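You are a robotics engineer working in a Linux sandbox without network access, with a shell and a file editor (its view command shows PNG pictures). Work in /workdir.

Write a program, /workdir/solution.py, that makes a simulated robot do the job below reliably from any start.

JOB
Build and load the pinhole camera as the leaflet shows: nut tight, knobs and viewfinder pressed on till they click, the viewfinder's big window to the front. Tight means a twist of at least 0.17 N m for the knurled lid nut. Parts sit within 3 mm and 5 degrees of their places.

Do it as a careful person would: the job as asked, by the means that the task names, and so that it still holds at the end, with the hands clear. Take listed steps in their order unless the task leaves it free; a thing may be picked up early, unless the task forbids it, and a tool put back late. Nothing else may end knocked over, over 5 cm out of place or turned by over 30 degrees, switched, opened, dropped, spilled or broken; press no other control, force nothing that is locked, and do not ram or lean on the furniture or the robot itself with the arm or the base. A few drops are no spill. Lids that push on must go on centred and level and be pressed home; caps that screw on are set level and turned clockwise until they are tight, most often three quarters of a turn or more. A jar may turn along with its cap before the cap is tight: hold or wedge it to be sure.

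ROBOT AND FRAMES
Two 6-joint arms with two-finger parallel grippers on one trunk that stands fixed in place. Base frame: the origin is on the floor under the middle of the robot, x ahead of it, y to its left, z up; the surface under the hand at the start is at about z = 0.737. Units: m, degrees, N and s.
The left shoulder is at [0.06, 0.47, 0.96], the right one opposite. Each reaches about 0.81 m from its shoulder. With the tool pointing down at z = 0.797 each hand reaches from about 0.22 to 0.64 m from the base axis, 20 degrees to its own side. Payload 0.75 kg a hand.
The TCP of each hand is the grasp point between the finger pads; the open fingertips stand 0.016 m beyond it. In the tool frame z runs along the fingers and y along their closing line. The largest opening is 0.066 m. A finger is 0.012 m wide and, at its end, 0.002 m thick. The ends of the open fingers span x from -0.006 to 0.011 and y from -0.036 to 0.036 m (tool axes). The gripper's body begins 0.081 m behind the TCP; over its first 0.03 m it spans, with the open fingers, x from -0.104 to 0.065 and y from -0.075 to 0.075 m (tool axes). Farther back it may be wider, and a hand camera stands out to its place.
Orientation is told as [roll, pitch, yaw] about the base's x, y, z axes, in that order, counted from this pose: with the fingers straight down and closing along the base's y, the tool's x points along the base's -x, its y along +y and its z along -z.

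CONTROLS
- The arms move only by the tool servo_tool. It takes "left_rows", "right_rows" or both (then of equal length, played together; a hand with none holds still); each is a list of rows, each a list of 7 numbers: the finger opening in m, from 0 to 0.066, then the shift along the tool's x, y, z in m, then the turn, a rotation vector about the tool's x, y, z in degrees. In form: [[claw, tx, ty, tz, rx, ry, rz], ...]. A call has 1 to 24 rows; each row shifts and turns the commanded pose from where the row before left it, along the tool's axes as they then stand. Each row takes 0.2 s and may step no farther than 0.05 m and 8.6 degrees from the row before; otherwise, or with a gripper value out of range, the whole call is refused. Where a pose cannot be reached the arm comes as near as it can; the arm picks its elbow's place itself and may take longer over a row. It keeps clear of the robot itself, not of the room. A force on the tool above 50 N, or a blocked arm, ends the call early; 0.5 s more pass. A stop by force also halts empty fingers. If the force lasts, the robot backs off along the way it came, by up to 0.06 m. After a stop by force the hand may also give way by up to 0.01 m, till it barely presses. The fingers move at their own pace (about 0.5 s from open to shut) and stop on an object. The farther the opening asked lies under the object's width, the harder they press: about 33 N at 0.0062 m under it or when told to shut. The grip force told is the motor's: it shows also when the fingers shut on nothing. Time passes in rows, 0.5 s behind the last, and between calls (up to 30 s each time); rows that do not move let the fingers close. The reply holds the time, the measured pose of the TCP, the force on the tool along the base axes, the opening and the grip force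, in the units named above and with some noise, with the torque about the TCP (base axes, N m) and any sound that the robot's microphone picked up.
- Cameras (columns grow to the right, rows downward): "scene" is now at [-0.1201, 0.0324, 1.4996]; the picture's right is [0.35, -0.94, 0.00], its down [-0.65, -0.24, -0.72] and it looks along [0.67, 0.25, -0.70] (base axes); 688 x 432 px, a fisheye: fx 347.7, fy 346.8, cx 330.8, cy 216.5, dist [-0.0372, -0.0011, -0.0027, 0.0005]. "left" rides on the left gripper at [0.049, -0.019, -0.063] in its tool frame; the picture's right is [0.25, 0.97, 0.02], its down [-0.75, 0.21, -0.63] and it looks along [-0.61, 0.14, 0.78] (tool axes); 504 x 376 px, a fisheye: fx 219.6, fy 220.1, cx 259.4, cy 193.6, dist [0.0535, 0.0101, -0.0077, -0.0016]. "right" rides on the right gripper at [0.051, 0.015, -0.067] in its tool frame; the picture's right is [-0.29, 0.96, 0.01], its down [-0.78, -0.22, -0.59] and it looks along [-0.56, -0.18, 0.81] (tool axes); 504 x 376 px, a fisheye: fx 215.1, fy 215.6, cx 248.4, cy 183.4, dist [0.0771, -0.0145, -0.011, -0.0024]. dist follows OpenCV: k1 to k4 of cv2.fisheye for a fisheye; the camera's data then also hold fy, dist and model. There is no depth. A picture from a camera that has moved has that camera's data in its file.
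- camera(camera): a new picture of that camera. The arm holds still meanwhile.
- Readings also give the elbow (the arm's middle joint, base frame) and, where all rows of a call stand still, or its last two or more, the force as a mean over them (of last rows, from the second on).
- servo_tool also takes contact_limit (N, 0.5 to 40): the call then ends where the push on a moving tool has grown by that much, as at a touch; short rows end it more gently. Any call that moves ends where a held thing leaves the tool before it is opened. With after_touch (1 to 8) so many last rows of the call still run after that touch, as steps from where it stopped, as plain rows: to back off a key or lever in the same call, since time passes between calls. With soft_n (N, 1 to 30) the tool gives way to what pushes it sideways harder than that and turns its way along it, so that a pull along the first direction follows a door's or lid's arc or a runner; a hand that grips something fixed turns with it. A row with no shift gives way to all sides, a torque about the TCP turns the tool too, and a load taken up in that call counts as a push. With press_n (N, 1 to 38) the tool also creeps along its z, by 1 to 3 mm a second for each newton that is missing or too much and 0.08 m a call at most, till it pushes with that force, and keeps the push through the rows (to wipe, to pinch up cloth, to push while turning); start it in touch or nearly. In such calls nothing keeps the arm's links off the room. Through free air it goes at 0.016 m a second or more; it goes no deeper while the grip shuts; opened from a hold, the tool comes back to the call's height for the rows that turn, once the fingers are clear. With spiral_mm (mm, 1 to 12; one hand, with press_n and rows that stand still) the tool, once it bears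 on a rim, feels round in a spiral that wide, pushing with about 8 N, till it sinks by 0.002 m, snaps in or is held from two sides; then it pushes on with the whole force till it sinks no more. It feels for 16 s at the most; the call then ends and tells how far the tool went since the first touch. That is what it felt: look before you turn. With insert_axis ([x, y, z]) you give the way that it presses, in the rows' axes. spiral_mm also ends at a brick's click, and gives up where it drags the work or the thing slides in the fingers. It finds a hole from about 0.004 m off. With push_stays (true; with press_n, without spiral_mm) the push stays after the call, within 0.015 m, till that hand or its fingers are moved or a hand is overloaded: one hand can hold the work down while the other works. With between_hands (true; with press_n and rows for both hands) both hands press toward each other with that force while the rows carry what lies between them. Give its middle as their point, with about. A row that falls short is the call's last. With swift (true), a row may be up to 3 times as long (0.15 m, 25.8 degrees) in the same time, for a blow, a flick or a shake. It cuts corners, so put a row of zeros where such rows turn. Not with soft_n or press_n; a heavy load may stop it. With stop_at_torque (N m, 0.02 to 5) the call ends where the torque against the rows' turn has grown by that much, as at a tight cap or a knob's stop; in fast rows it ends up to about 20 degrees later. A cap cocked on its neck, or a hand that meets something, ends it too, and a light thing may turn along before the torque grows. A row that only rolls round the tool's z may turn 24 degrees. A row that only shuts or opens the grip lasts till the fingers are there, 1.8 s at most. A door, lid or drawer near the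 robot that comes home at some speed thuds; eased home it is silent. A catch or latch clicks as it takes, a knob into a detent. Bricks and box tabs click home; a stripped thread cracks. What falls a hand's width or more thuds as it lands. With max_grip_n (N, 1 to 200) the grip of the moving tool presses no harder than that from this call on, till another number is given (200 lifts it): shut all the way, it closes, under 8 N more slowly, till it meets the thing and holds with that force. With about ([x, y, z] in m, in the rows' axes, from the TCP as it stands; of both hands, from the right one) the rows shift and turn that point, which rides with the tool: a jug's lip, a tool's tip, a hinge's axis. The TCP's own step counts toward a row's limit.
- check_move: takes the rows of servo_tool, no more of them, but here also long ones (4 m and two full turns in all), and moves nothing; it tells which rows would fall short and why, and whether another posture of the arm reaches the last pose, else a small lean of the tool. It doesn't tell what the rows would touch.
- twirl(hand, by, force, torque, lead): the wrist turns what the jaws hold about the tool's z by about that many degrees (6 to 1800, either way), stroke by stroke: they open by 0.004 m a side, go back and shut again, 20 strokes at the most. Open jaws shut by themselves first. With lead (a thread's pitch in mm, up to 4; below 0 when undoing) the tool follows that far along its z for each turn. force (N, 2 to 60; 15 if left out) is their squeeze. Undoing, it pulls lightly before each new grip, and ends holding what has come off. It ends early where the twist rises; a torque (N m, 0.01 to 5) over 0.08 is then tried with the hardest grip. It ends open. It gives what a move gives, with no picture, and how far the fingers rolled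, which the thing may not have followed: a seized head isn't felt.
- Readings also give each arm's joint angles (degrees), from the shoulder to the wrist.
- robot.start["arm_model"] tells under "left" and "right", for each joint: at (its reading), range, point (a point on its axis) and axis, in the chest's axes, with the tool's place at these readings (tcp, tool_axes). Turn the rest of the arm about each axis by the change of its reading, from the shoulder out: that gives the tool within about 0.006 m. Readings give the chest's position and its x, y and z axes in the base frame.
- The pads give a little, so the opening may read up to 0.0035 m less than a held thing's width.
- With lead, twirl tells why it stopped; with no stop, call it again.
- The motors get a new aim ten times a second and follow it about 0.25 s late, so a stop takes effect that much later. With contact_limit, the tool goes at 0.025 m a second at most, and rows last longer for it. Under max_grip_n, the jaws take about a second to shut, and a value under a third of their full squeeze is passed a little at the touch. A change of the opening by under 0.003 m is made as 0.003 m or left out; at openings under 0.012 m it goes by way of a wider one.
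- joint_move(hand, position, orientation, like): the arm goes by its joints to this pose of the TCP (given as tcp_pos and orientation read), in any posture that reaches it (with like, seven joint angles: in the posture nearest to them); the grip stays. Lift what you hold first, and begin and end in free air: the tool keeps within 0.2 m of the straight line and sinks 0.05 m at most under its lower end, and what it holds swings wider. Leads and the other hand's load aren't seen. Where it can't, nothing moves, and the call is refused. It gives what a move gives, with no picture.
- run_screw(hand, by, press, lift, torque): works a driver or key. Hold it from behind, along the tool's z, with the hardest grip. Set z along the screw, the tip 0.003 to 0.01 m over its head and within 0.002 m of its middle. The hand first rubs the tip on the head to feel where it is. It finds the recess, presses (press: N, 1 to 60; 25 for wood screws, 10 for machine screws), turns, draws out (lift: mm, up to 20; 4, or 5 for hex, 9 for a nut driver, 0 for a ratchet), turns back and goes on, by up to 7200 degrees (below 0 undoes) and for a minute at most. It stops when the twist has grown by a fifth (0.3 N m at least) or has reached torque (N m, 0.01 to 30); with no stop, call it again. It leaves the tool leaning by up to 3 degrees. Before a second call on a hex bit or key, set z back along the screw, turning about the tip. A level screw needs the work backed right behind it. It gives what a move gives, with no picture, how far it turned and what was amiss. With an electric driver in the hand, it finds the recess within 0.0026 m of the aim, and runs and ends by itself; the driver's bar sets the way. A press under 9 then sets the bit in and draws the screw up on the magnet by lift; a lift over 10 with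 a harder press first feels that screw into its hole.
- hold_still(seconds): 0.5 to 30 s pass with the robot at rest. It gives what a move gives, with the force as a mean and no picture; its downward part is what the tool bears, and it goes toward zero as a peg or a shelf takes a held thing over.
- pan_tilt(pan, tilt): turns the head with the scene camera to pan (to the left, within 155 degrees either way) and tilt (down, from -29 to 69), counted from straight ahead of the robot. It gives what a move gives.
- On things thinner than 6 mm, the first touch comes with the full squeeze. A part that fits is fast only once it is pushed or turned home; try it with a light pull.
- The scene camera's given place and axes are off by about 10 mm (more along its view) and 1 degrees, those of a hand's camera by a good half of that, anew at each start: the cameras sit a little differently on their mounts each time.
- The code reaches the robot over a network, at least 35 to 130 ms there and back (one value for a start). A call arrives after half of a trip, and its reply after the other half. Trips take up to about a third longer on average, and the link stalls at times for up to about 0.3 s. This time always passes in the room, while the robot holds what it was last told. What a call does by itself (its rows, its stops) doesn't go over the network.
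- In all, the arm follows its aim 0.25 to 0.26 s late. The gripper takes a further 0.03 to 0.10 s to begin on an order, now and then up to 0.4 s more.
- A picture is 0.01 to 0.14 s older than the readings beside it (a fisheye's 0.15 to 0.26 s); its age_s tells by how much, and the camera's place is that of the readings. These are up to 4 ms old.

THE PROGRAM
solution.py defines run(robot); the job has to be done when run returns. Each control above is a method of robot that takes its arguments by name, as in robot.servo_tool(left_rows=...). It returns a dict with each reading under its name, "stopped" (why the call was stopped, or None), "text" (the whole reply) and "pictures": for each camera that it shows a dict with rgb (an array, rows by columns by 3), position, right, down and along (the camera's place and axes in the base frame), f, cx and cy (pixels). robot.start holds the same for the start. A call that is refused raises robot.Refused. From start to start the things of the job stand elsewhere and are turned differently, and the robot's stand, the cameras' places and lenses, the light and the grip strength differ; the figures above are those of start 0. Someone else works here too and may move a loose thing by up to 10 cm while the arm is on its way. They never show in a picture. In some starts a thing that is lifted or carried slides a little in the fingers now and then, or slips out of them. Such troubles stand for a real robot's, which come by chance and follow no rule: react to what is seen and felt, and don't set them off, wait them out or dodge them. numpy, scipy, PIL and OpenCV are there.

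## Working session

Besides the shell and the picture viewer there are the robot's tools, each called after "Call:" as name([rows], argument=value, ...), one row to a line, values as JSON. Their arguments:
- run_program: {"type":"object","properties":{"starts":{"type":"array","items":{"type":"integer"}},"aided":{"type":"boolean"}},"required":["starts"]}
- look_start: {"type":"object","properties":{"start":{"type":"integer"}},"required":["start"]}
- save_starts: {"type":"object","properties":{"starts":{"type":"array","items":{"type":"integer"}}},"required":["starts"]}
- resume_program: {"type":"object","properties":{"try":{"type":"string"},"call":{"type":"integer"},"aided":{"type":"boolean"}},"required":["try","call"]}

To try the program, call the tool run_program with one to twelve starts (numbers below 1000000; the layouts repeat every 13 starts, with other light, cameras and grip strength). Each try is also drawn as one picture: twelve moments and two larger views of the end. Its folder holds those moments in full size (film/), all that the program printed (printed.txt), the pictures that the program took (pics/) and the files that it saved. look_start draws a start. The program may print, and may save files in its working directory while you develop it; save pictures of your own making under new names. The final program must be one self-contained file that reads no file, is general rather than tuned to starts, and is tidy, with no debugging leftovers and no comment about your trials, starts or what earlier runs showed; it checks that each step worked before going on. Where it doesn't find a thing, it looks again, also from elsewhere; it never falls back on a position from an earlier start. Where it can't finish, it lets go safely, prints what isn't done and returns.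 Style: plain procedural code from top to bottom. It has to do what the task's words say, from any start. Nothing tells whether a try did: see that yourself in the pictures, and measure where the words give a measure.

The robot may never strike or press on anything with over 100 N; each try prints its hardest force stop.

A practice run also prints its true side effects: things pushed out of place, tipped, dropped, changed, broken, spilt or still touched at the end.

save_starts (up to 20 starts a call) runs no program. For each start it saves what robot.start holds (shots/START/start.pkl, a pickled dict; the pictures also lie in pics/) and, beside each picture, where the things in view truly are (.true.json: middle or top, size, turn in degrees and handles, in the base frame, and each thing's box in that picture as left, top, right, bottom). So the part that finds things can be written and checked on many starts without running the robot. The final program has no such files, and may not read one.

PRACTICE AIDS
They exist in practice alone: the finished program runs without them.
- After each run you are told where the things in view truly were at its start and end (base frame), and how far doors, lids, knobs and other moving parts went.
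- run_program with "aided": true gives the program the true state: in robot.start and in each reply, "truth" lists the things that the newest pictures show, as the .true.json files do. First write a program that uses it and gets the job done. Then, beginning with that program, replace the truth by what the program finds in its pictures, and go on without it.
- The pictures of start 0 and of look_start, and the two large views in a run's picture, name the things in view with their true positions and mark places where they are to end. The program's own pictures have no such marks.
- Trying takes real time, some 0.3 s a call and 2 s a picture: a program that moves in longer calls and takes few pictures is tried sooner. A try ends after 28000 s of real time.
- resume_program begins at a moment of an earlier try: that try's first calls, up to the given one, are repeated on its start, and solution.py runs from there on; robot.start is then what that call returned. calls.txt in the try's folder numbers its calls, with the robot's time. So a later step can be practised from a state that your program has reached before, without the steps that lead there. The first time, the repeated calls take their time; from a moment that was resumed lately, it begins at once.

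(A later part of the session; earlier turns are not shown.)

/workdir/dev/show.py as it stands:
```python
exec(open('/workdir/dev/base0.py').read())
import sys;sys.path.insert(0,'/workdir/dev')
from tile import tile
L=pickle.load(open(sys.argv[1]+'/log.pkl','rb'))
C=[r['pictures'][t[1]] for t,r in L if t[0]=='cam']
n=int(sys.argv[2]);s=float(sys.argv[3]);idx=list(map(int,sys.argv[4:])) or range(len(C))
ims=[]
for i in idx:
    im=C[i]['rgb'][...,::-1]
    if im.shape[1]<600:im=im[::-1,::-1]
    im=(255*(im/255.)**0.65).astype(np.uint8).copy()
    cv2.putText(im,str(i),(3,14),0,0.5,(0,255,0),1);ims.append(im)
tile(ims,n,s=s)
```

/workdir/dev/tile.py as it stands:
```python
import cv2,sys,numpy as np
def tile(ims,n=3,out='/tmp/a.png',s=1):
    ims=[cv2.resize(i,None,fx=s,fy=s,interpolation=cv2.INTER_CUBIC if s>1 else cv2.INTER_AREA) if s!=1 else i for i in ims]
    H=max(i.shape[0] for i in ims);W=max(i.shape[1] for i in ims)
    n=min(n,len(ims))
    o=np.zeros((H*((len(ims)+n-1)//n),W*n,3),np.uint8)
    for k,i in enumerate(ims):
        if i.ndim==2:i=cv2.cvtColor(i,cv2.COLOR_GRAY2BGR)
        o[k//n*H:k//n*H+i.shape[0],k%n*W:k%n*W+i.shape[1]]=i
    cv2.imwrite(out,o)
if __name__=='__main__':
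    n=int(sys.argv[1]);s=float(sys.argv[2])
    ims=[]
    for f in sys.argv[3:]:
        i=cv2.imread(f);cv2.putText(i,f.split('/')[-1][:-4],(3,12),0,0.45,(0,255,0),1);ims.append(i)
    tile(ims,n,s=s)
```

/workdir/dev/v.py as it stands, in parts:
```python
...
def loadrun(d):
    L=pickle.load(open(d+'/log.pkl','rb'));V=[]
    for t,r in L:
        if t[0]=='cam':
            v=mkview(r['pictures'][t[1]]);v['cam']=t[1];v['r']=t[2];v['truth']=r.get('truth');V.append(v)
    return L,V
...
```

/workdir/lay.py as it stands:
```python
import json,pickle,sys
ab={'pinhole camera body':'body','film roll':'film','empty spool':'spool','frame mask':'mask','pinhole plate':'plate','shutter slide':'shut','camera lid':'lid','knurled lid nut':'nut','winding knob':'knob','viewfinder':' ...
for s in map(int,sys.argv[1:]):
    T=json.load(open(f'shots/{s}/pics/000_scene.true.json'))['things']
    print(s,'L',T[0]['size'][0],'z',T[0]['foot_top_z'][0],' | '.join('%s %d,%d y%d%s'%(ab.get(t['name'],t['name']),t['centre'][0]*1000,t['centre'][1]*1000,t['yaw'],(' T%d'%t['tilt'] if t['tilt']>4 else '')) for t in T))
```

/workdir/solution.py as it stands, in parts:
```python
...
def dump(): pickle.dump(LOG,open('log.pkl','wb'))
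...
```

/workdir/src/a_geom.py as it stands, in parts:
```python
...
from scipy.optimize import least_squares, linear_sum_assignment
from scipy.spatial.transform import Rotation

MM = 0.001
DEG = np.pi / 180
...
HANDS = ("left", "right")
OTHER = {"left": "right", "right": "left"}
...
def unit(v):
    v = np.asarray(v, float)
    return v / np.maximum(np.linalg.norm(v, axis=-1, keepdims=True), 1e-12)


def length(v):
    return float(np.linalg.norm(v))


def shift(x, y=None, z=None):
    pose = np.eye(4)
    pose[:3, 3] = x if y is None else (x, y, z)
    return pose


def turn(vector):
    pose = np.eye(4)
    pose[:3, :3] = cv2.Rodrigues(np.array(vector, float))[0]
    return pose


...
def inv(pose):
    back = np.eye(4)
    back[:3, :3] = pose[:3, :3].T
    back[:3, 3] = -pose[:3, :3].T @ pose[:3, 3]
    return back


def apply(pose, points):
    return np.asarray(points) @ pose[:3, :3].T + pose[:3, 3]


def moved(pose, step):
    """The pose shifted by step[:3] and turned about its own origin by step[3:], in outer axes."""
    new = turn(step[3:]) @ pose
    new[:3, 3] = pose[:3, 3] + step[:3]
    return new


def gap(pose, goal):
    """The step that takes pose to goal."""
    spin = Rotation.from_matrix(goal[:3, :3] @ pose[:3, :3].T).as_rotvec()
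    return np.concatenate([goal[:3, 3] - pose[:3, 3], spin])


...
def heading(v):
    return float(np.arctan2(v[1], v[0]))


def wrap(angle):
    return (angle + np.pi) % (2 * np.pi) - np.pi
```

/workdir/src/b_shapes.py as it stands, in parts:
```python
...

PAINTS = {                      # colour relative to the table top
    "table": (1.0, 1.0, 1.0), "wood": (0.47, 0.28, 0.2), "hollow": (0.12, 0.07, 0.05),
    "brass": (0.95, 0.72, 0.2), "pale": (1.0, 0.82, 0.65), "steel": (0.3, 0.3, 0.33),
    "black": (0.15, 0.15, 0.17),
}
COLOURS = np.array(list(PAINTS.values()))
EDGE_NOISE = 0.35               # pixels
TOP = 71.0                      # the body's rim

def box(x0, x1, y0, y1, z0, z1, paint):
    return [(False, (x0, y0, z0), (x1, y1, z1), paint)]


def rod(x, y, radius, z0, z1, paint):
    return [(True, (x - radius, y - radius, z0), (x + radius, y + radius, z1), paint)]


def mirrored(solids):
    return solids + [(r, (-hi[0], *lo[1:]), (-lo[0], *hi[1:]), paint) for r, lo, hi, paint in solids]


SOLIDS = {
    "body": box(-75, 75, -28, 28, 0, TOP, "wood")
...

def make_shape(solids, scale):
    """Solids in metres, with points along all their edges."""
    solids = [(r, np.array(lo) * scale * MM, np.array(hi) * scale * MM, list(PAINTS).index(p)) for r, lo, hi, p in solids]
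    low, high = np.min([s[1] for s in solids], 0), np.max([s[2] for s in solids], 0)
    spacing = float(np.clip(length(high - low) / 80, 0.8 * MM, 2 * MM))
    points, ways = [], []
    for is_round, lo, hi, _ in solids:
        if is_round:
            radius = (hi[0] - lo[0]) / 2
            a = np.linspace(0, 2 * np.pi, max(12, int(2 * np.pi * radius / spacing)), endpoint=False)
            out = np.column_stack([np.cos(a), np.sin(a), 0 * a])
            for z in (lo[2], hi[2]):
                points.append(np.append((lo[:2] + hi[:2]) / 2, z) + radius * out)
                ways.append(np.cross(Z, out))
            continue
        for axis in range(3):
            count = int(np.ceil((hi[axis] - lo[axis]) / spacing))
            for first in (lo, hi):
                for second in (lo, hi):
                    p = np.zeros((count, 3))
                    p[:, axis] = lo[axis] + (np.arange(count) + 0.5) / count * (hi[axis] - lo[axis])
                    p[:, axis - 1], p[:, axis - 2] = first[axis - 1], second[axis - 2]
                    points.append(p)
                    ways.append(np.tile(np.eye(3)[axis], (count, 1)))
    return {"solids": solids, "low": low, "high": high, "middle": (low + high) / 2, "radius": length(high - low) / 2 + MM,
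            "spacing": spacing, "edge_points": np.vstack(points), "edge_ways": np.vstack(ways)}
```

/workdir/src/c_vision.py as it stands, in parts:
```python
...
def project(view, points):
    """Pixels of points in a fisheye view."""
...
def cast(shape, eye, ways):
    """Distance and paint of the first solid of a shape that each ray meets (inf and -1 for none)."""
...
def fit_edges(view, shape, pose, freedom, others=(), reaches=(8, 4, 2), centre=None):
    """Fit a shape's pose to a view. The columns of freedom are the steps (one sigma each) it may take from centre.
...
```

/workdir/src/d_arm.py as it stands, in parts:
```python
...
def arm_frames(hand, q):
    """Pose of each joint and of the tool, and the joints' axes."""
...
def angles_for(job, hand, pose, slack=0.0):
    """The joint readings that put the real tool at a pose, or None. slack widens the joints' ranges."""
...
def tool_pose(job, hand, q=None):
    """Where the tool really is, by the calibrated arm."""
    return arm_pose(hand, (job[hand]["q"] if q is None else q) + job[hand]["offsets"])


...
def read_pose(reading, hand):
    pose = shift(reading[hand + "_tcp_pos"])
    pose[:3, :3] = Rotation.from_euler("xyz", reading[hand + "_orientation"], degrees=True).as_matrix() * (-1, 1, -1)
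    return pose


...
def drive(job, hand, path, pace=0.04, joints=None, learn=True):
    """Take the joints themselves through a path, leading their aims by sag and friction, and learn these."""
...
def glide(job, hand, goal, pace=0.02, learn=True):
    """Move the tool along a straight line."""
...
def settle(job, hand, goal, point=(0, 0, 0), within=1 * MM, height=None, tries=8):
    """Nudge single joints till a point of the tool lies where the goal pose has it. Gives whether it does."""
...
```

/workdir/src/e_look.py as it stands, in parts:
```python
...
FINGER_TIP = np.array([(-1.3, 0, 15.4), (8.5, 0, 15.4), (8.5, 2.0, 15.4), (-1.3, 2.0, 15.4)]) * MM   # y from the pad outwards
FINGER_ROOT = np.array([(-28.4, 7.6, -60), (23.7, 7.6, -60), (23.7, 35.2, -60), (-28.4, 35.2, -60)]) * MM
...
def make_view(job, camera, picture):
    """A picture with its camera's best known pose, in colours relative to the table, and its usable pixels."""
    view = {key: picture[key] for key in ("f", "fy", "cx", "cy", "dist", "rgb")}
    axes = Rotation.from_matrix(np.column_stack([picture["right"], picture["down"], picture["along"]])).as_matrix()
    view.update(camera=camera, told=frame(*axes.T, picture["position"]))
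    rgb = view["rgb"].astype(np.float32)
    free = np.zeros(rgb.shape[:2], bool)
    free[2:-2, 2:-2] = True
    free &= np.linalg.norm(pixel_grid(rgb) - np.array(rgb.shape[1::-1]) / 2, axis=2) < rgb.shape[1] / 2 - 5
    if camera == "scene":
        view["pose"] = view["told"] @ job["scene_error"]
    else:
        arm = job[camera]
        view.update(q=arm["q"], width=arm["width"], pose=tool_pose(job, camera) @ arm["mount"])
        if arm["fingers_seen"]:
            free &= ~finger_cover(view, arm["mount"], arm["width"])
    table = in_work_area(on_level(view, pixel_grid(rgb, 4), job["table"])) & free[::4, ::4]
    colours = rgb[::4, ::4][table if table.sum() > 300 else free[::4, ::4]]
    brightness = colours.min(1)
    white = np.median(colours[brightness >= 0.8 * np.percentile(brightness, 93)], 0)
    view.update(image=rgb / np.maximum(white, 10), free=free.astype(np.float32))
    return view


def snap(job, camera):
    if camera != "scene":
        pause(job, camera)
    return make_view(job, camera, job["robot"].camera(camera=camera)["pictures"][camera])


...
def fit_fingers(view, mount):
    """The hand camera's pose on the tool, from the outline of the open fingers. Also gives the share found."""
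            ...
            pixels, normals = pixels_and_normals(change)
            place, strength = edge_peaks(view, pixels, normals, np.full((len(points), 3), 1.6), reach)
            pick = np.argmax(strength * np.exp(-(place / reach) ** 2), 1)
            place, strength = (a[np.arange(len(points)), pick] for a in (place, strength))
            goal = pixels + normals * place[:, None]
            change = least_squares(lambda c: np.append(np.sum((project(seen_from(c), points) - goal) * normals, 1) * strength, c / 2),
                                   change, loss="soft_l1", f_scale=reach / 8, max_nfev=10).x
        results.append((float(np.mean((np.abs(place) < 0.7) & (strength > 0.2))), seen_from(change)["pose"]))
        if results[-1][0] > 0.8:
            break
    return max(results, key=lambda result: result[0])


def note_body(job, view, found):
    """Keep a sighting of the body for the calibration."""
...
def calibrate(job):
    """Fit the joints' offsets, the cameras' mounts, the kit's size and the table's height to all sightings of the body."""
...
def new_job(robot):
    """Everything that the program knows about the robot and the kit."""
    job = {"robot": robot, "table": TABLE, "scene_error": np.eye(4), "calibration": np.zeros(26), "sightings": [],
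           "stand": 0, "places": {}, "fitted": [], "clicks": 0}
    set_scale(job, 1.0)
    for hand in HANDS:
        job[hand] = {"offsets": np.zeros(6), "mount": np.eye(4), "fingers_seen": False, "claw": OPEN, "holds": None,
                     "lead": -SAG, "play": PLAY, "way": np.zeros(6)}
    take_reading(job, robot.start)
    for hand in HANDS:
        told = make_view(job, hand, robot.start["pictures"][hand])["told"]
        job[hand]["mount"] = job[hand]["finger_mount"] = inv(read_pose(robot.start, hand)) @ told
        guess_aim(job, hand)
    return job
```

```bash
cd /workdir && python3 lay.py 0 1 2 3 4 5 6 7 8 9 10 11 12 13 14 26 27; cat solution.py | tail -30; ls runs/011_start5 runs/011_start5/*| head -40; ls pics; cat shots/0/pics/000_scene.true.json | head -c 1500
```

```text
0 L 0.16 z 0.737 body 385,53 y62 | film 633,232 y52 | spool 454,20 y8 | mask 570,324 y119 | plate 530,303 y-61 | shut 485,278 y-63 | lid 697,-274 y-51 | nut 667,-105 y87 | knob 644,-127 y-47 T180 | knob 521,-343 y-71 T180 | vf 562,194 y-72 | SH 529,302 y-61 | KH 569,-250 y91 T180
1 L 0.151 z 0.739 body 374,69 y-111 | film 610,34 y-104 | spool 424,-4 y93 | mask 632,280 y83 | plate 586,286 y-97 | shut 542,292 y-98 | lid 652,-403 y-11 | knob 577,-236 y46 | knob 569,-280 y76 | vf 578,203 y-105 | SH 588,286 y-97 | KH 573,-258 y-100
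2 L 0.159 z 0.749 body 434,-195 y-56 | film 557,422 y-116 | spool 488,138 y10 | mask 472,257 y89 | plate 424,257 y-91 | shut 376,258 y-91 | lid 661,-184 y-74 | nut 581,-75 y-113 | knob 402,-42 y165 T180 | knob 563,-215 y-94 | vf 554,180 y40 | KH 557,-192 y-75 | SH 426,257 y-91
3 L 0.151 z 0.749 body 583,104 y177 | film 395,-6 y176 | spool 568,-56 y156 | mask 445,289 y93 | plate 400,286 y-87 | shut 354,283 y-87 | lid 381,-195 y-69 | nut 544,-17 y89 | knob 548,-222 y-127 T180 | knob 642,-202 y179 | vf 523,192 y-165 | KH 627,-185 y-48 | SH 401,286 y-87
4 L 0.16 z 0.743 body 552,106 y-47 | film 471,-213 y-53 | spool 405,-29 y-118 | mask 605,432 y113 | plate 563,414 y-67 | shut 523,398 y113 | lid 329,80 y-117 | nut 579,-29 y-20 | knob 497,-149 y-138 T180 | knob 444,-160 y-132 | vf 459,237 y22 | KH 442,-137 y-85 | SH 562,414 y-67
5 L 0.145 z 0.741 body 560,27 y-1 | film 657,125 y71 | spool 416,112 y-15 | mask 572,314 y-120 | plate 536,335 y-120 | shut 500,356 y60 | lid 600,-241 y-105 | nut 548,-58 y126 | knob 468,-189 y21 | knob 485,-228 y-78 | vf 542,122 y15 | KH 476,-209 y-67 | SH 535,336 y-120
6 L 0.158 z 0.741 body 499,166 y109 | film 732,355 y-72 | spool 722,-263 y-102 | mask 500,384 y120 | plate 461,361 y-60 | shut 417,336 y-60 | lid 632,118 y114 | nut 463,-53 y46 | knob 538,-191 y62 | knob 561,-232 y1 | vf 624,285 y36 | KH 549,-212 y-61 | SH 460,361 y-60
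7 L 0.16 z 0.742 body 572,3 y-166 | film 487,-278 y73 | spool 665,129 y-80 | mask 546,324 y91 | plate 498,323 y-89 | shut 449,322 y-89 | lid 384,-82 y-163 | nut 560,-112 y-178 | knob 550,-193 y73 | knob 561,-239 y167 | vf 483,234 y164 | SH 499,323 y-89 | KH 556,-216 y-76
8 L 0.149 z 0.731 body 595,101 y-89 | film 563,274 y139 | spool 529,353 y-170 | mask 474,384 y82 | plate 429,390 y-98 | shut 385,396 y-98 | lid 556,-261 y-21 | nut 455,27 y-101 | knob 595,-115 y1 T180 | knob 401,-204 y-11 | vf 657,237 y150 | KH 410,-184 y-114 | SH 430,390 y-98
9 L 0.146 z 0.747 body 577,67 y-20 | film 645,188 y-105 | spool 568,-254 y-175 | mask 614,342 y91 | plate 572,341 y-89 | shut 526,341 y-89 | lid 679,-237 y113 | nut 528,-158 y-16 | knob 448,-196 y169 | knob 436,-237 y30 | vf 454,42 y73 | KH 442,-217 y-107
10 L 0.152 z 0.75 body 541,93 y27 | film 434,-296 y-48 | spool 408,137 y92 | mask 514,291 y64 | plate 473,312 y-116 | shut 432,332 y-116 | lid 656,-265 y52 | nut 461,-60 y67 | knob 474,-158 y180 | knob 454,-198 y-121 | KH 464,-178 y-117 | SH 474,311 y-116
11 L 0.151 z 0.74 body 435,-299 y92 | film 381,46 y-98 | spool 517,-105 y-12 | mask 559,206 y90 | plate 513,207 y-90 | shut 468,207 y-92 | lid 755,-321 y21 | nut 664,-168 y-51 | knob 528,-286 y-49 T180 | knob 509,-385 y170 | vf 614,104 y-10 | SH 515,207 y-90
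12 L 0.156 z 0.744 body 452,-83 y-7 | film 625,-181 y51 | spool 557,209 y126 | mask 454,227 y149 | plate 431,189 y-31 | shut 408,151 y149 | lid 702,-287 y-67 | nut 636,-96 y-52 | knob 568,-293 y69 | knob 602,-323 y-93 | vf 532,96 y-166 | SH 431,188 y-31
13 L 0.16 z 0.737 body 385,53 y62 | film 633,232 y52 | spool 454,20 y8 | mask 570,325 y119 | plate 530,303 y-61 | shut 485,278 y-63 | lid 697,-274 y-51 | nut 667,-104 y87 | knob 639,-122 y-46 T180 | knob 520,-339 y-71 T180 | vf 562,194 y-72
14 L 0.151 z 0.739 body 374,69 y-111 | film 610,34 y-104 | spool 424,-4 y93 | mask 631,280 y83 | plate 586,286 y-97 | shut 541,292 y-99 | lid 652,-403 y-11 | knob 577,-236 y46 | knob 569,-279 y76 | vf 578,204 y-105 | KH 573,-258 y-100 | SH 588,286 y-97
26 L 0.16 z 0.737 body 385,53 y62 | film 633,232 y52 | spool 454,20 y8 | mask 570,325 y119 | plate 530,303 y-61 | shut 485,278 y-63 | lid 697,-274 y-51 | nut 667,-104 y87 | knob 639,-123 y-46 T180 | knob 520,-338 y-71 T180 | vf 562,194 y-72
27 L 0.151 z 0.739 body 374,69 y-111 | film 610,34 y-104 | spool 424,-4 y93 | mask 631,280 y83 | plate 586,286 y-97 | shut 541,292 y-96 | lid 652,-403 y-11 | nut 498,-26 y40 | knob 577,-236 y46 | knob 569,-279 y76 | vf 578,204 y-105 | SH 588,286 y-97 | KH 573,-258 y-100
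    if not quiet:print(h,np.degrees(q1).round(0),'dq',np.degrees(qread(r,h)-q1).round(2),r['stopped'],[v for k,v in r.items() if 'reach' in k or 'sound' in k])
    return r
A.jgo=_jgo
def run(robot):
    a=A(robot);h='left'
    a.jgo('right',np.array([.3,-.4,1.0]),ori2R([0,0,0]),quiet=True)
    P=np.array([.36,.1,.93]);R=ori2R([0,0,0]);q=ik(h,P,R)
    rec(('sync',h,P,R),robot.joint_move(hand=h,position=list(P),orientation=[0,0,0]));a.cmd[h]=(P,R)
    def step(tag,*qs,**kw):
        rows=[]
        for q in qs:
            p,R=a.cmd[h];p1,R1=fk(h,q)
            t=np.round(R.T@(p1-p),4);w=np.round(np.degrees(Rot.from_matrix(R.T@R1).as_rotvec()),2)
            rows.append([.066]+list(map(float,np.r_[t,w])));a.cmd[h]=(p+R@t,R@Rot.from_rotvec(np.radians(w)).as_matrix())
        return rec((tag,h)+a.cmd[h],robot.servo_tool(left_rows=rows,**kw))
    band=np.radians([.2,1.1,.42,.25,.25,.25])
    def degauss(tag,q):
        return step(tag,*[q+band*k for k in(2.4,2.4,0,-2,-2,0,1.6,1.6,0,-1.3,-1.3,1,1,-.7,-.7,0)])
    degauss('x',q)
    e=np.radians(np.eye(6))
    tri=list(range(1,9))+list(range(7,-9,-1))+list(range(-7,1))
    for k in range(30):step('a',q+e[0]*.02*(k%2))
    for k in tri:step('b',q+e[0]*.06*k)
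    for k in tri:step('c',q+e[2]*.12*k)
    for k in tri:step('d',q+e[1]*.22*k)
    degauss('x',q)
    for k in tri:step('e',q+(e[2]*.2+e[0]*.1)*k,q)
    for k in range(20):degauss('f',q)
    for k in range(20):step('g',q+band*2,q+band*4,q+band*4,q+band*2,q)
    dump()
runs/011_start5/calls.txt
runs/011_start5/film.png
runs/011_start5/log.pkl
runs/011_start5/printed.txt
runs/011_start5/solution.py

runs/011_start5:
calls.txt
film
film.png
log.pkl
pics
printed.txt
solution.py

runs/011_start5/film:
00_0s.png
01_19s.png
02_36s.png
03_53s.png
04_70s.png
05_87s.png
06_110s.png
07_129s.png
08_154s.png
09_188s.png
10_222s.png
11_254s.png

runs/011_start5/pics:
000_left.json
000_left.png
000_right.json
000_right.png
000_scene.json
000_scene.png
{"time_s": 0.0, "things": [{"name": "pinhole camera body", "centre": [0.385, 0.053, 0.786], "size": [0.16, 0.068, 0.097], "yaw": 62.0, "tilt": 0, "foot_top_z": [0.737, 0.834], "box": [364, 255, 430, 324]}, {"name": "film roll", "centre": [0.633, 0.232, 0.77], "size": [0.027, 0.027, 0.066], "yaw": 52.0, "tilt": 0, "foot_top_z": [0.737, 0.803], "box": [354, 201, 363, 221]}, {"name": "empty spool", "centre": [0.454, 0.02, 0.77], "size": [0.027, 0.027, 0.066], "yaw": 8.0, "tilt": 0, "foot_top_z": [0.737, 0.803], "box": [409, 262, 421, 282]}, {"name": "frame mask", "centre": [0.57, 0.324, 0.775], "size": [0.075, 0.003, 0.068], "yaw": 119.0, "tilt": 0, "foot_top_z": [0.741, 0.81]}, {"name": "pinhole plate", "centre": [0.53, 0.303, 0.775], "size": [0.032, 0.002, 0.068], "yaw": -61.0, "tilt": 2, "foot_top_z": [0.741, 0.81], "box": [320, 216, 331, 232]}, {"name": "shutter slide", "centre": [0.485, 0.278, 0.778], "size": [0.028, 0.01, 0.072], "yaw": -63.0, "tilt": 0, "foot_top_z": [0.741, 0.814], "box": [323, 229, 332, 244]}, {"name": "camera lid",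 "centre": [0.697, -0.274, 0.745], "size": [0.16, 0.06, 0.015], "yaw": -51.0, "tilt": 0, "foot_top_z": [0.737, 0.752], "box": [488, 233, 532, 258]}, {"name": "knurled lid nut", "centre": [0.667, -0.105, 0.743], "size": [0.023, 0.023, 0.013], "yaw": 87.0, "tilt": 0, "foot_top_z": [0.737, 0.75]}, {"name": "winding knob", "centre": [0.644, -0.127, 0.752], "size": [0.023, 0.023, 0.03], "yaw": -47.0, "tilt": 180, "foot_top_z": [0.737, 0.767]}, {"n
```

View /workdir/start0/pics/000_scene.png

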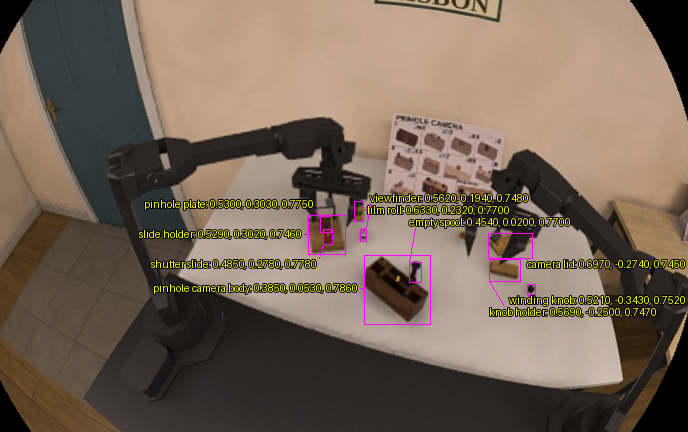

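```bash
cd /workdir && ls runs/007_start0/pics | head -12; head -5 runs/007_start0/calls.txt | cut -c1-250; df -h /workdir /tmp | cat; du -sh runs; python3 - <<'E'
import pickle
L=pickle.load(open('runs/007_start0/log.pkl','rb'))
for t,r in L[:3]:
    print(t if isinstance(t,str) else t[:2],list(r.keys()))
print(L[1][1]['text'])
E
python3 dev/show.py runs/007_start0 4 0.7 0 1 2 3 4 5 6 7
```

```text
000_left.json
000_left.png
000_right.json
000_right.png
000_scene.json
000_scene.png
007_left.json
007_left.png
010_left.json
010_left.png
013_left.json
013_left.png
1 1.8 s servo_tool
2 4.1 s servo_tool
3 5.9 s servo_tool
4 6.6 s servo_tool
5 7.4 s servo_tool
Filesystem      Size  Used Avail Use% Mounted on
/dev/vda        252G  1.7G   80G   2% /
/dev/vda        252G  1.7G   80G   2% /
188M	runs
start ['stopped', 'text', 'clock', 'left_tcp_pos', 'left_orientation', 'left_force', 'left_ft_torque', 'left_grip_width', 'left_grasp_force', 'left_joint angles', 'left_elbow', 'right_tcp_pos', 'right_orientation', 'right_force', 'right_ft_torque', 'right_grip_width', 'right_grasp_force', 'right_joint angles', 'right_elbow', 'chest position', 'chest axes', 'head pan, tilt', 'truth', 'pictures', 'arm_model']
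('go', 'left') ['stopped', 'text', 'clock', 'left_tcp_pos', 'left_orientation', 'left_force', 'left_ft_torque', 'left_grip_width', 'left_grasp_force', 'left_joint angles', 'left_elbow', 'right_tcp_pos', 'right_orientation', 'right_force', 'right_ft_torque', 'right_grip_width', 'right_grasp_force', 'right_joint angles', 'right_elbow', "left joints allow a turn about the tool's z of", 'chest position', 'chest axes', 'head pan, tilt', 'truth', 'pictures']
('go', 'right') ['stopped', 'text', 'clock', 'left_tcp_pos', 'left_orientation', 'left_force', 'left_ft_torque', 'left_grip_width', 'left_grasp_force', 'left_joint angles', 'left_elbow', 'right_tcp_pos', 'right_orientation', 'right_force', 'right_ft_torque', 'right_grip_width', 'right_grasp_force', 'right_joint angles', 'right_elbow', "right joints allow a turn about the tool's z of", 'chest position', 'chest axes', 'head pan, tilt', 'truth', 'pictures']
clock: 1.8
left_tcp_pos: [0.3039, 0.3982, 0.9978]
left_orientation: [0.1, 0.6, -0.1]
left_force: [12.4, -4.9, 4.0]
left_ft_torque: [0.19, 0.29, 0.01]
left_grip_width: 0.066
left_grasp_force: 0.0
left_joint angles: [16.3, -18.0, 0.0, 120.8, 0.1, 77.9, 16.2]
left_elbow: [0.025, 0.4801, 1.2641]
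right_tcp_pos: [0.3397, -0.1003, 1.0301]
right_orientation: [-0.8, 0.5, 0.0]
right_force: [-5.7, -9.2, -5.5]
right_ft_torque: [0.32, -0.13, -0.02]
right_grip_width: 0.066
right_grasp_force: 0.0
right_joint angles: [52.9, 21.9, 0.0, 65.5, 0.0, 93.5, 52.9]
right_elbow: [0.1608, -0.3369, 1.216]
left joints allow a turn about the tool's z of: [190.0, -160.0]
chest position: [-0.0003, -0.0001, 0.9599]
chest axes: [[1.0, 0.0, 0.0], [0.0, 1.0, 0.0], [0.0, 0.0, 1.0]]
head pan, tilt: [20.5, 44.2]
```

View /tmp/a.png

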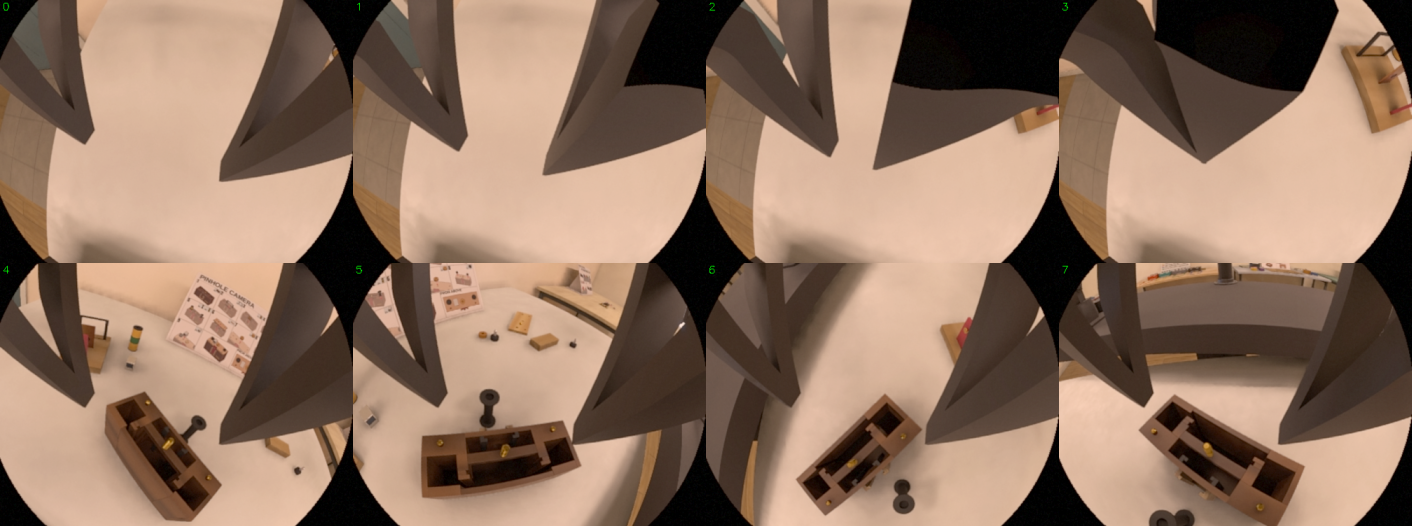

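```bash
cd /workdir && python3 - <<'E'
import re
s=open('src/b_shapes.py').read()
a=s.index('PAINTS = {');b=s.index('COLOURS =')
s=s[:a]+'''PAINTS = {                      # colour relative to the table top
    "table": (0.92, 0.92, 0.92), "wood": (0.44, 0.32, 0.23), "hollow": (0.08, 0.04, 0.01),
    "brass": (0.6, 0.45, 0.11), "pale": (0.73, 0.6, 0.47), "steel": (0.25, 0.24, 0.24),
    "black": (0.15, 0.15, 0.17),
}
'''+s[b:]
s=s.replace('TOP = 71.0 ','TOP = 70.6 ')
a=s.index('SOLIDS = {');b=s.index('def make_shape')
s=s[:a]+'''def opening(x0, x1, y0, y1, paint="hollow", layer=1):
    return box(x0, x1, y0, y1, TOP - 1, TOP + 0.02 * layer, paint)


SOLIDS = {
    "body": box(-75, 75, -28, 28, 0, TOP, "wood") + opening(-33, 33, -22.9, -7.15) + opening(-33, 33, 2.15, 23)
    + rod(0, -2.5, 2.9, TOP, 88.7, "brass") + box(31, 65.4, -28.3, -27, 14, 26, "brass")
    + mirrored(opening(42.6, 69.67, -7.5, 19.5) + opening(32, 42, 15.15, 23) + opening(41, 43, 15.15, 19.5)
               + opening(32, 35.56, 7.55, 11.47) + rod(56.35, -18.2, 1.8, TOP, 76.3, "brass")
               + opening(15.5, 19.1, -22.9, -17, "steel", 2) + opening(12.45, 16, -20.05, -17, "steel", 2)
               + box(14.1, 18, -35.8, -28, 14.7, 60.8, "pale") + box(10.6, 15, -35.8, -33.1, 14.7, 60.8, "pale")),
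    "film": rod(0, 0, 12.5, 0, 62, "black"),
    "spool": rod(0, 0, 12.5, 0, 62, "black"),
    "mask": box(-35, 35, -1.5, 1.5, 0, 64, "black"),
    "plate": box(-15, 15, -1, 1, 0, 64, "black"),
    "shutter": box(-13, 13, -4.5, 4.5, 0, 68, "black"),
    "lid": box(-75, 75, -28, 28, 0, 14, "black"),
    "nut": rod(0, 0, 11, 0, 12, "black"),
    "knob": rod(0, 0, 11, 0, 28, "black"),
    "finder": box(-9, 9, -13, 13, 0, 21, "black"),
    "slide holder": box(-45, 45, -62, 62, 0, 16, "black"),
    "knob holder": box(-42, 42, -18, 18, 0, 18, "black"),
    "leaflet": box(-198, 198, -91, 91, 0, 250, "black"),
}
SOLIDS["second knob"] = SOLIDS["knob"]


'''+s[b:]
s=s.replace('''"spacing": spacing, "edge_points"''','''"centres": np.array([s[1] + s[2] for s in solids]) / 2, "halves": np.array([s[2] - s[1] for s in solids]) / 2,
            "round": np.array([s[0] for s in solids]), "spacing": spacing, "edge_points"''')
open('src/b_shapes.py','w').write(s)
E
python3 - <<'E'
import json,glob
for s in range(13):
    for f in glob.glob(f'/workdir/shots/{s}/pics/*scene.true.json'):
        for t in json.load(open(f))['things']:
            if 'leaf' in t['name']: print(s,t['centre'],t['size'],t['yaw'],t['tilt'])
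E
```

```text
(no output)
```

```bash
cd /workdir && cat > /tmp/t.py <<'E'
exec(open('/workdir/dev/v.py').read())
L,V=loadrun('runs/007_start0')
# look at the platform edge in several views: overlay candidate lines
ims=[]
for k in (6,7,8,9,10,11,26,27,28):
    v=V[k];im=(255*(v['rgb'][...,::-1]/255.)**.55).astype(np.uint8).copy()
    for x,z,c in((.2,.83,(0,255,0)),(.2,.78,(0,0,255)),(.24,.737,(255,0,0))):
        P=np.array([(x,y,z) for y in np.arange(-.5,.5,.02)])
        d=apply(inv(v['pose']),P);u=project(v,P)[unit(d)[:,2]>.3]
        for a in u:cv2.circle(im,tuple(a.astype(int)),1,c,-1)
    ims.append(im[::-1,::-1].copy())
tile(ims,3,s=.9)
E
python3 /tmp/t.py
```

```text
(no output)
```

View /tmp/a.png

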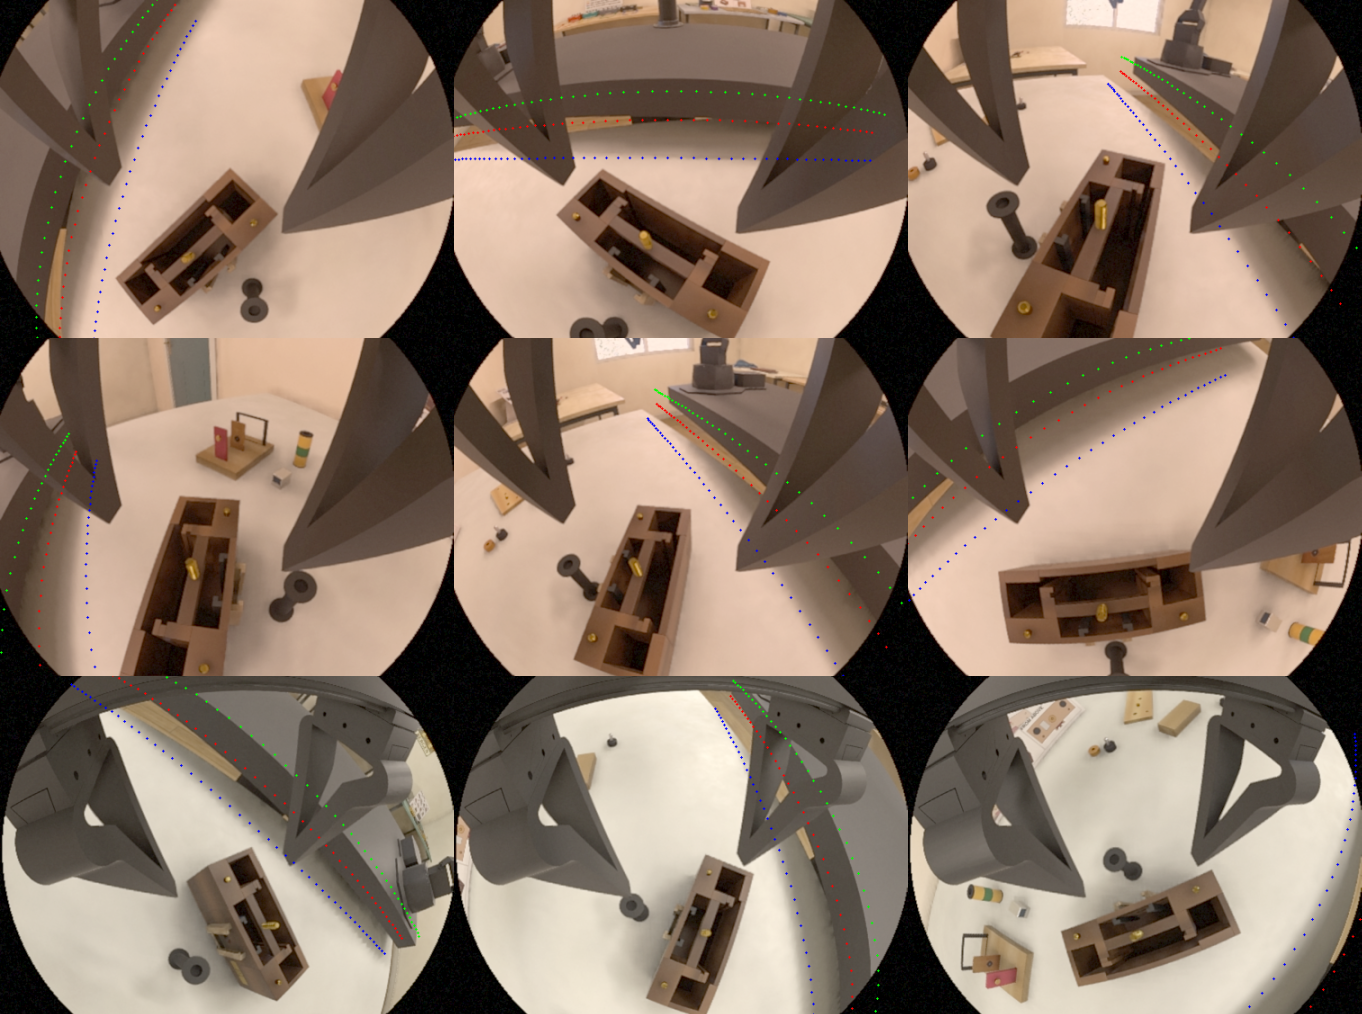

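```bash
cd /workdir && cat > src/f_space.py <<'E'
# ---------------------------------------------------------------- keeping clear of things

def finger_skin():
    """Balls (x, y, z, radius) that cover one finger; y counts from its pad."""
    balls = []
    for back in np.array([0, 3, 7, 12, 18, 25, 35, 47, 60, 75.4]) * MM:
        corners = FINGER_TIP + (FINGER_ROOT - FINGER_TIP) * back / (75.4 * MM)
        corners[:, 0] = np.where(corners[:, 0] < 0, np.minimum(corners[:, 0], -6 * MM), np.maximum(corners[:, 0], 10 * MM))
        ring = np.vstack([corners, (corners + np.roll(corners, 1, 0)) / 2])
        balls += [(*point, 0.1 * back) for point in ring]
    return np.array(balls)


def ball_block(xs, ys, zs, radius):
    return np.array([(x, y, z, radius) for x in xs for y in ys for z in zs]) * MM


FINGER_SKIN = finger_skin()
HAND_SKIN = np.vstack([ball_block(range(-95, 60, 19), range(-66, 67, 22), [-94], 17),
                       ball_block(range(-90, 51, 35), (-45, 0, 45), [-128], 30),
                       ball_block([0], [0], (-165, -200), 48)])
PLATFORM = (0.2, 0.84)          # front and top of the plate that the arms stand on
LEAFLET_FRONT = 0.77
PARKED = np.array([0, -35, 110, 0, 95, 0]) * DEG


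def hand_skin(job, hand, width):
    fingers = FINGER_SKIN + (0, width / 2, 0, 0)
    return np.vstack([fingers, fingers * (1, -1, 1, 1), HAND_SKIN, np.append(job[hand]["mount"][:3, 3], 20 * MM)])


def part_skin(job, name, pose, radius=0.0):
    points = job["shapes"][name]["edge_points"]
    points = apply(pose, points[::len(points) // 150 + 1])
    return np.column_stack([points, np.full(len(points), radius)])


def carried(pose, balls):
    return np.column_stack([apply(pose, balls[:, :3]), balls[:, 3]])


def arm_skin(job, hand, q):
    """Balls that cover the forearm, the hand and what it holds."""
    arm = job[hand]
    poses, _ = arm_frames(hand, q + arm["offsets"])
    balls = [carried(poses[-1], hand_skin(job, hand, arm["width"]))]
    balls.append(np.column_stack([np.linspace(poses[2][:3, 3], poses[3][:3, 3], 7), np.full(7, 45 * MM)]))
    if arm["holds"]:
        balls.append(part_skin(job, arm["holds"], poses[-1] @ arm["held"]))
    return np.vstack(balls)


def distance_to(shape, pose, points):
    """Signed distance of points from a shape."""
    local = np.abs(apply(inv(pose), points)[:, None] - shape["centres"])
    flat = np.stack([np.hypot(local[..., 0], local[..., 1]), 0 * local[..., 1], local[..., 2]], -1)
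    beyond = np.where(shape["round"][:, None], flat, local) - shape["halves"]
    return (np.linalg.norm(np.maximum(beyond, 0), axis=2) + np.minimum(beyond.max(2), 0)).min(1)


def room_clearance(job, balls):
    x, z, radius = balls[:, 0], balls[:, 2], balls[:, 3]
    leaflet = np.maximum(LEAFLET_FRONT + 0.5 * (z - job["table"]) - x, np.abs(balls[:, 1]) - 0.22)
    return float((np.min([z - job["table"], np.maximum(x - PLATFORM[0], z - PLATFORM[1]), leaflet], 0) - radius).min())


def clearance(job, balls, ignore=()):
    """Least distance of balls from the things on the table, up to 3 cm."""
    least = 0.03
    for name, pose in job["places"].items():
        shape = job["shapes"][name]
        close = balls[np.linalg.norm(balls[:, :3] - apply(pose, shape["middle"]), axis=1) - balls[:, 3] < shape["radius"] + least]
        if name not in ignore and len(close):
            least = min(least, float((distance_to(shape, pose, close[:, :3]) - close[:, 3]).min()))
    return least


def arm_clearance(job, hand, q):
    """Least distance of an arm from the room, the things and the other arm."""
    balls, other = arm_skin(job, hand, q), arm_skin(job, OTHER[hand], job[OTHER[hand]]["q"])
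    between = cdist(balls[:, :3], other[:, :3]) - balls[:, 3:] - other[:, 3]
    return min(room_clearance(job, balls), clearance(job, balls), float(between.min()))


def path_clearance(job, hand, path):
    least = 1.0
    for a, b in zip(path, path[1:]):
        count = int(np.abs(b - a) @ (0.6, 0.6, 0.4, 0.25, 0.25, 0.1) / 0.025) + 2
        least = min([least] + [arm_clearance(job, hand, q) for q in np.linspace(a, b, count)[1:]])
    return least


def raised(job, hand, q, height):
    """The joint angles with the wrist lifted, and drawn in where the arm is too short, the tool keeping its direction."""
    pose = tool_pose(job, hand, q)
    inward = unit((SHOULDER[hand] - pose[:3, 3]) * (1, 1, 0))
    for pull in (0, 0.15, 0.3, 0.5):
        lifted = angles_for(job, hand, shift(height * (Z + pull * inward)) @ pose, 3 * DEG)
        if lifted is not None and np.abs(lifted - q).max() < 60 * DEG:
            return lifted
    return q - np.array([0, 1.7 * height, 0, 0, 0, 0])


def travel(job, hand, goal):
    """Take an arm to joint angles, by way of a higher path where the direct one passes close to something."""
    start = job[hand]["q"]
    wanted = min(0.028, 0.9 * arm_clearance(job, hand, start), 0.9 * arm_clearance(job, hand, goal))
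    options = []
    for height in (0, 0.05, 0.1, 0.16):
        path = [raised(job, hand, start, height), raised(job, hand, goal, height), goal] if height else [(start + goal) / 2, goal]
        options.append((path_clearance(job, hand, [start, *path]), path))
        if options[-1][0] >= wanted:
            break
    least, path = max(options, key=lambda option: option[0])
    if least < min(wanted, 4 * MM):
        return False
    if len(path) == 3:
        path = [path[0], path[0], path[1], path[1], goal]
    return drive(job, hand, path)


def park(job, hand):
    return np.abs(job[hand]["q"] - PARKED).max() < 5 * DEG or travel(job, hand, PARKED)


# ---------------------------------------------------------------- choosing where to look from

def tool_axes(bearing, lean, spin):
    """The tool leaning from straight down toward a bearing, and spun about its own axis."""
    return turn(Z * bearing) @ turn(-Y * lean) @ turn(Z * spin) @ np.diag([-1.0, 1, -1, 1])


def hidden_by_things(job, eye, point, ignore):
    way = unit(point - eye)[None]
    return any(cast(job["shapes"][name], apply(inv(pose), eye), way @ pose[:3, :3])[0][0] < length(point - eye)
               for name, pose in job["places"].items() if name not in ignore)


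def look_at(job, hand, point, distance, slope=55 * DEG, bearing=None, ignore=(), room=0.02):
    """Take a picture of a point from a distance, looking down at about a slope and along about a bearing."""
    mount = job[hand]["mount"]
    sight = unit(np.array([0.0, 0, 0.06]) - mount[:3, 3])
    outward = heading(point - SHOULDER[hand])
    options = []
    for lean, side in [(0, 0)] + [(a, b) for a in (15, 30, 45, 60) for b in (-90, -45, 0, 45, 90)]:
        for spin in range(-160, 161, 20):
            pose = tool_axes(outward + side * DEG, lean * DEG, (spin - side) * DEG)
            way = pose[:3, :3] @ sight
            pose[:3, 3] = point - way * distance - pose[:3, :3] @ mount[:3, 3]
            q = angles_for(job, hand, pose)
            if q is not None:
                cost = 2 * abs(np.arcsin(-way[2]) - slope) + 0.1 * np.abs(q - job[hand]["q"]).max() + 0.2 * lean * DEG
                options.append((cost + (0 if bearing is None else abs(wrap(heading(way) - bearing))), q, point - way * distance))
    for _, q, eye in sorted(options, key=lambda option: option[0]):
        if arm_clearance(job, hand, q) >= room and not hidden_by_things(job, eye, point, ignore):
            return snap(job, hand) if travel(job, hand, q) else None
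    return None


def nearest_hand(point):
    return "left" if point[1] > 0 else "right"


E
python3 - <<'E'
s=open('/workdir/src/a_geom.py').read()
s=s.replace("from scipy.spatial.transform","from scipy.spatial.distance import cdist\nfrom scipy.spatial.transform")
open('/workdir/src/a_geom.py','w').write(s)
s=open('/workdir/src/e_look.py').read()
s=s.replace("if results[-1][0] > 0.8:","if results[-1][0] > 0.68:")
s=s.replace('''        told = make_view(job, hand, robot.start["pictures"][hand])["told"]
        job[hand]["mount"] = job[hand]["finger_mount"] = inv(read_pose(robot.start, hand)) @ told
''','''        view = make_view(job, hand, robot.start["pictures"][hand])
        mount = fit_fingers(view, inv(read_pose(robot.start, hand)) @ view["told"])[1]
        job[hand].update(mount=mount, finger_mount=mount, fingers_seen=True)
''')
s=s.replace('''        view.update(q=arm["q"], width=arm["width"], pose=tool_pose(job, camera) @ arm["mount"])
        if arm["fingers_seen"]:
''','''        view.update(q=arm["q"], width=arm["width"], pose=view["told"])
        if arm["fingers_seen"]:
            view["pose"] = tool_pose(job, camera) @ arm["mount"]
''')
open('/workdir/src/e_look.py','w').write(s)
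E
cat > dev/harness.py <<'E'

# ================= dev harness
import pickle, time, traceback, copy
np.set_printoptions(suppress=True, linewidth=200, precision=2)
NAMES = {'pinhole camera body': 'body', 'film roll': 'film', 'empty spool': 'spool', 'frame mask': 'mask', 'pinhole plate': 'plate',
         'shutter slide': 'shutter', 'camera lid': 'lid', 'knurled lid nut': 'nut', 'winding knob': 'knob', 'viewfinder': 'finder',
         'slide holder': 'slide holder', 'knob holder': 'knob holder', 'camera leaflet': 'leaflet'}
DEV = {'n': 0, 'views': [], 'calls': [], 'truth': {}, 'notes': [], 'tag': None, 'states': {}}

class Spy:
    def __init__(s, robot):
        s.r = robot; s.start = robot.start; s.Refused = robot.Refused; s.see(robot.start)
    def see(s, r):
        DEV['last_truth'] = r.get('truth')
        for t in r.get('truth') or []:
            n = NAMES.get(t['name'], t['name'])
            if n == 'knob':
                d = {k: length(np.array(DEV['truth'][k]['centre']) - t['centre']) if k in DEV['truth'] else 0.02 for k in ('knob', 'second knob')}
                n = min(d, key=d.get)
            DEV['truth'][n] = t
    def __getattr__(s, name):
        def call(**kw):
            r = getattr(s.r, name)(**kw); DEV['n'] += 1; s.see(r)
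            DEV['calls'].append((DEV['n'], name, kw, {k: v for k, v in r.items() if k != 'pictures'}))
            return r
        return call

def note(*a):
    DEV['notes'].append('%d %s' % (DEV['n'], ' '.join(('%.3g' % x if isinstance(x, float) else str(x)) for x in a)))

def light(job):
    return copy.deepcopy({k: v for k, v in job.items() if k not in ('robot', 'shapes', 'reading', 'views')})

_make_view = make_view
def make_view(job, camera, picture):
    v = _make_view(job, camera, picture); v['n'] = DEV['n']
    st = light(job)
    DEV['views'].append({'n': DEV['n'], 'camera': camera, 'tag': DEV['tag'], 'picture': {k: x for k, x in picture.items() if k != 'rgb'}, 'job': st, 'truth': DEV['last_truth']})
    return v

def true_pose(job, name, t=None):
    t = t or DEV['truth'][name]
    return shift(t['centre']) @ turn(Z * t['yaw'] * DEG) @ turn(X * (np.pi if t['tilt'] > 150 else 0)) @ shift(-job['shapes'][name]['middle'])

def run(robot):
    t0 = time.process_time()
    try:
        main(Spy(robot))
    except Exception:
        print(traceback.format_exc()[-1500:])
    note('cpu', time.process_time() - t0)
    open('notes.txt', 'w').write('\n'.join(DEV['notes']) + '\n')
    pickle.dump(DEV, open('dev.pkl', 'wb'))

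E
cat > build.py <<'E'
import sys,glob
src=''.join(open(f).read().rstrip('\n')+'\n\n\n' for f in sorted(glob.glob('/workdir/src/*.py')))
if len(sys.argv)>1:
    src=src.replace('def run(robot)','def main(robot)')+open('/workdir/dev/harness.py').read()
    for f in sys.argv[1:]:
        if f!='dev': src+=open(f).read()
else:
    import re
    src='\n'.join(l for l in src.split('\n') if not re.match(r'\s*note\(',l)).rstrip('\n')+'\n'
compile(src,'solution.py','exec')
open('/workdir/solution.py','w').write(src);print(src.count('\n'),'lines')
E
cat > dev/exp_collect.py <<'E'
def true_places(job):
    for n in DEV['truth']:
        if n in job['shapes'] and n != 'leaflet' and not (n == 'body' and job['sightings']): job['places'][n] = true_pose(job, n)

def seek_body(job, view, sig):
    rng = np.random.default_rng(0); best = None
    for k in range(40):
        T0 = moved(job['places']['body'], np.r_[rng.normal(0, sig, 3), 0, 0, 0] * (k > 0))
        f = fit_edges(view, job['shapes']['body'], T0, np.diag([.02] * 3 + [.1] * 3), reaches=(24, 16, 10, 5, 3, 2) if k else (8, 5, 3, 2))
        if best is None or f['share'] > best['share']: best = f
        if f['share'] > .68: break
    return best

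def main(robot):
    job = new_job(robot)
    true_places(job)
    for h in HANDS: park(job, h)
    for pan, tilt in ((0, 50), (0, 35)):
        robot.pan_tilt(pan=pan, tilt=tilt); DEV['tag'] = 'scene'; snap(job, 'scene')
    true_places(job)
    for h in HANDS:
        DEV['tag'] = 'body'
        for k, (b, s, d) in enumerate(((0, 60, .26), (60, 60, .22), (120, 65, .2), (30, 40, .22), (-30, 80, .18), (-60, 45, .2), (-120, 65, .2))):
            p = apply(job['places']['body'], (0, 0, .055))
            v = look_at(job, h, p, d, s * DEG, heading(p - SHOULDER[h]) + b * DEG, ('body',), .03)
            if v is None: note('no view', h, k); continue
            f = seek_body(job, v, .012)
            e = gap(job['places']['body'], f['pose'])
            if f['share'] > .55:
                note_body(job, v, f); r = calibrate(job)
            note(h, k, 'share', f['share'], e[:3] / MM, e[3:] / DEG, 'res', r[-6:], 'scale %.4f table %.4f' % (job['scale'], job['table']))
        true_places(job)
        for y in (.36, .12):
            DEV['tag'] = 'sweep'
            look_at(job, h, np.array([.5, -SIDE[h] * y, .74]), .33, 75 * DEG)
        true_places(job)
        for n, T in list(job['places'].items()):
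            p = apply(T, job['shapes'][n]['middle'])
            if nearest_hand(p) != h or n == 'body': continue
            DEV['tag'] = n
            for b, s in ((0, 45), (110, 60), (-110, 50)):
                v = look_at(job, h, p, .115 + .7 * job['shapes'][n]['radius'], s * DEG, heading(p - SHOULDER[h]) + b * DEG, list(job['places']), .012)
                if v is None: note('no view', n, b)
        if h == 'left':
            DEV['tag'] = 'leaflet'
            look_at(job, h, np.array([.85, 0, .87]), .27, 25 * DEG, 0)
            goal = shift(.33, .02, .95) @ tool_axes(0, 0, 0)
            for k in range(4):
                goal = shift(.01, .01, -.01) @ goal
                glide(job, h, goal) if k else travel(job, h, angles_for(job, h, goal))
                e0 = gap(tool_pose(job, h), goal); n0 = DEV['n']
                ok = settle(job, h, goal, (0, 0, .06), .25 * MM, 1.5 * MM, 14)
                e = gap(tool_pose(job, h) @ shift(0, 0, .06), goal @ shift(0, 0, .06))
                note('settle', ok, DEV['n'] - n0, e0[:3] / MM, e0[3:] / DEG, e[:3] / MM, e[3:] / DEG)
        park(job, h)
    t = DEV['truth']['body']; note('true', t['centre'], t['size'], t['foot_top_z'], apply(job['places']['body'], job['shapes']['body']['middle']) * 1000, DEV['truth'].get('leaflet'))
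E
python3 build.py dev/exp_collect.py
```

```text
978 lines
```

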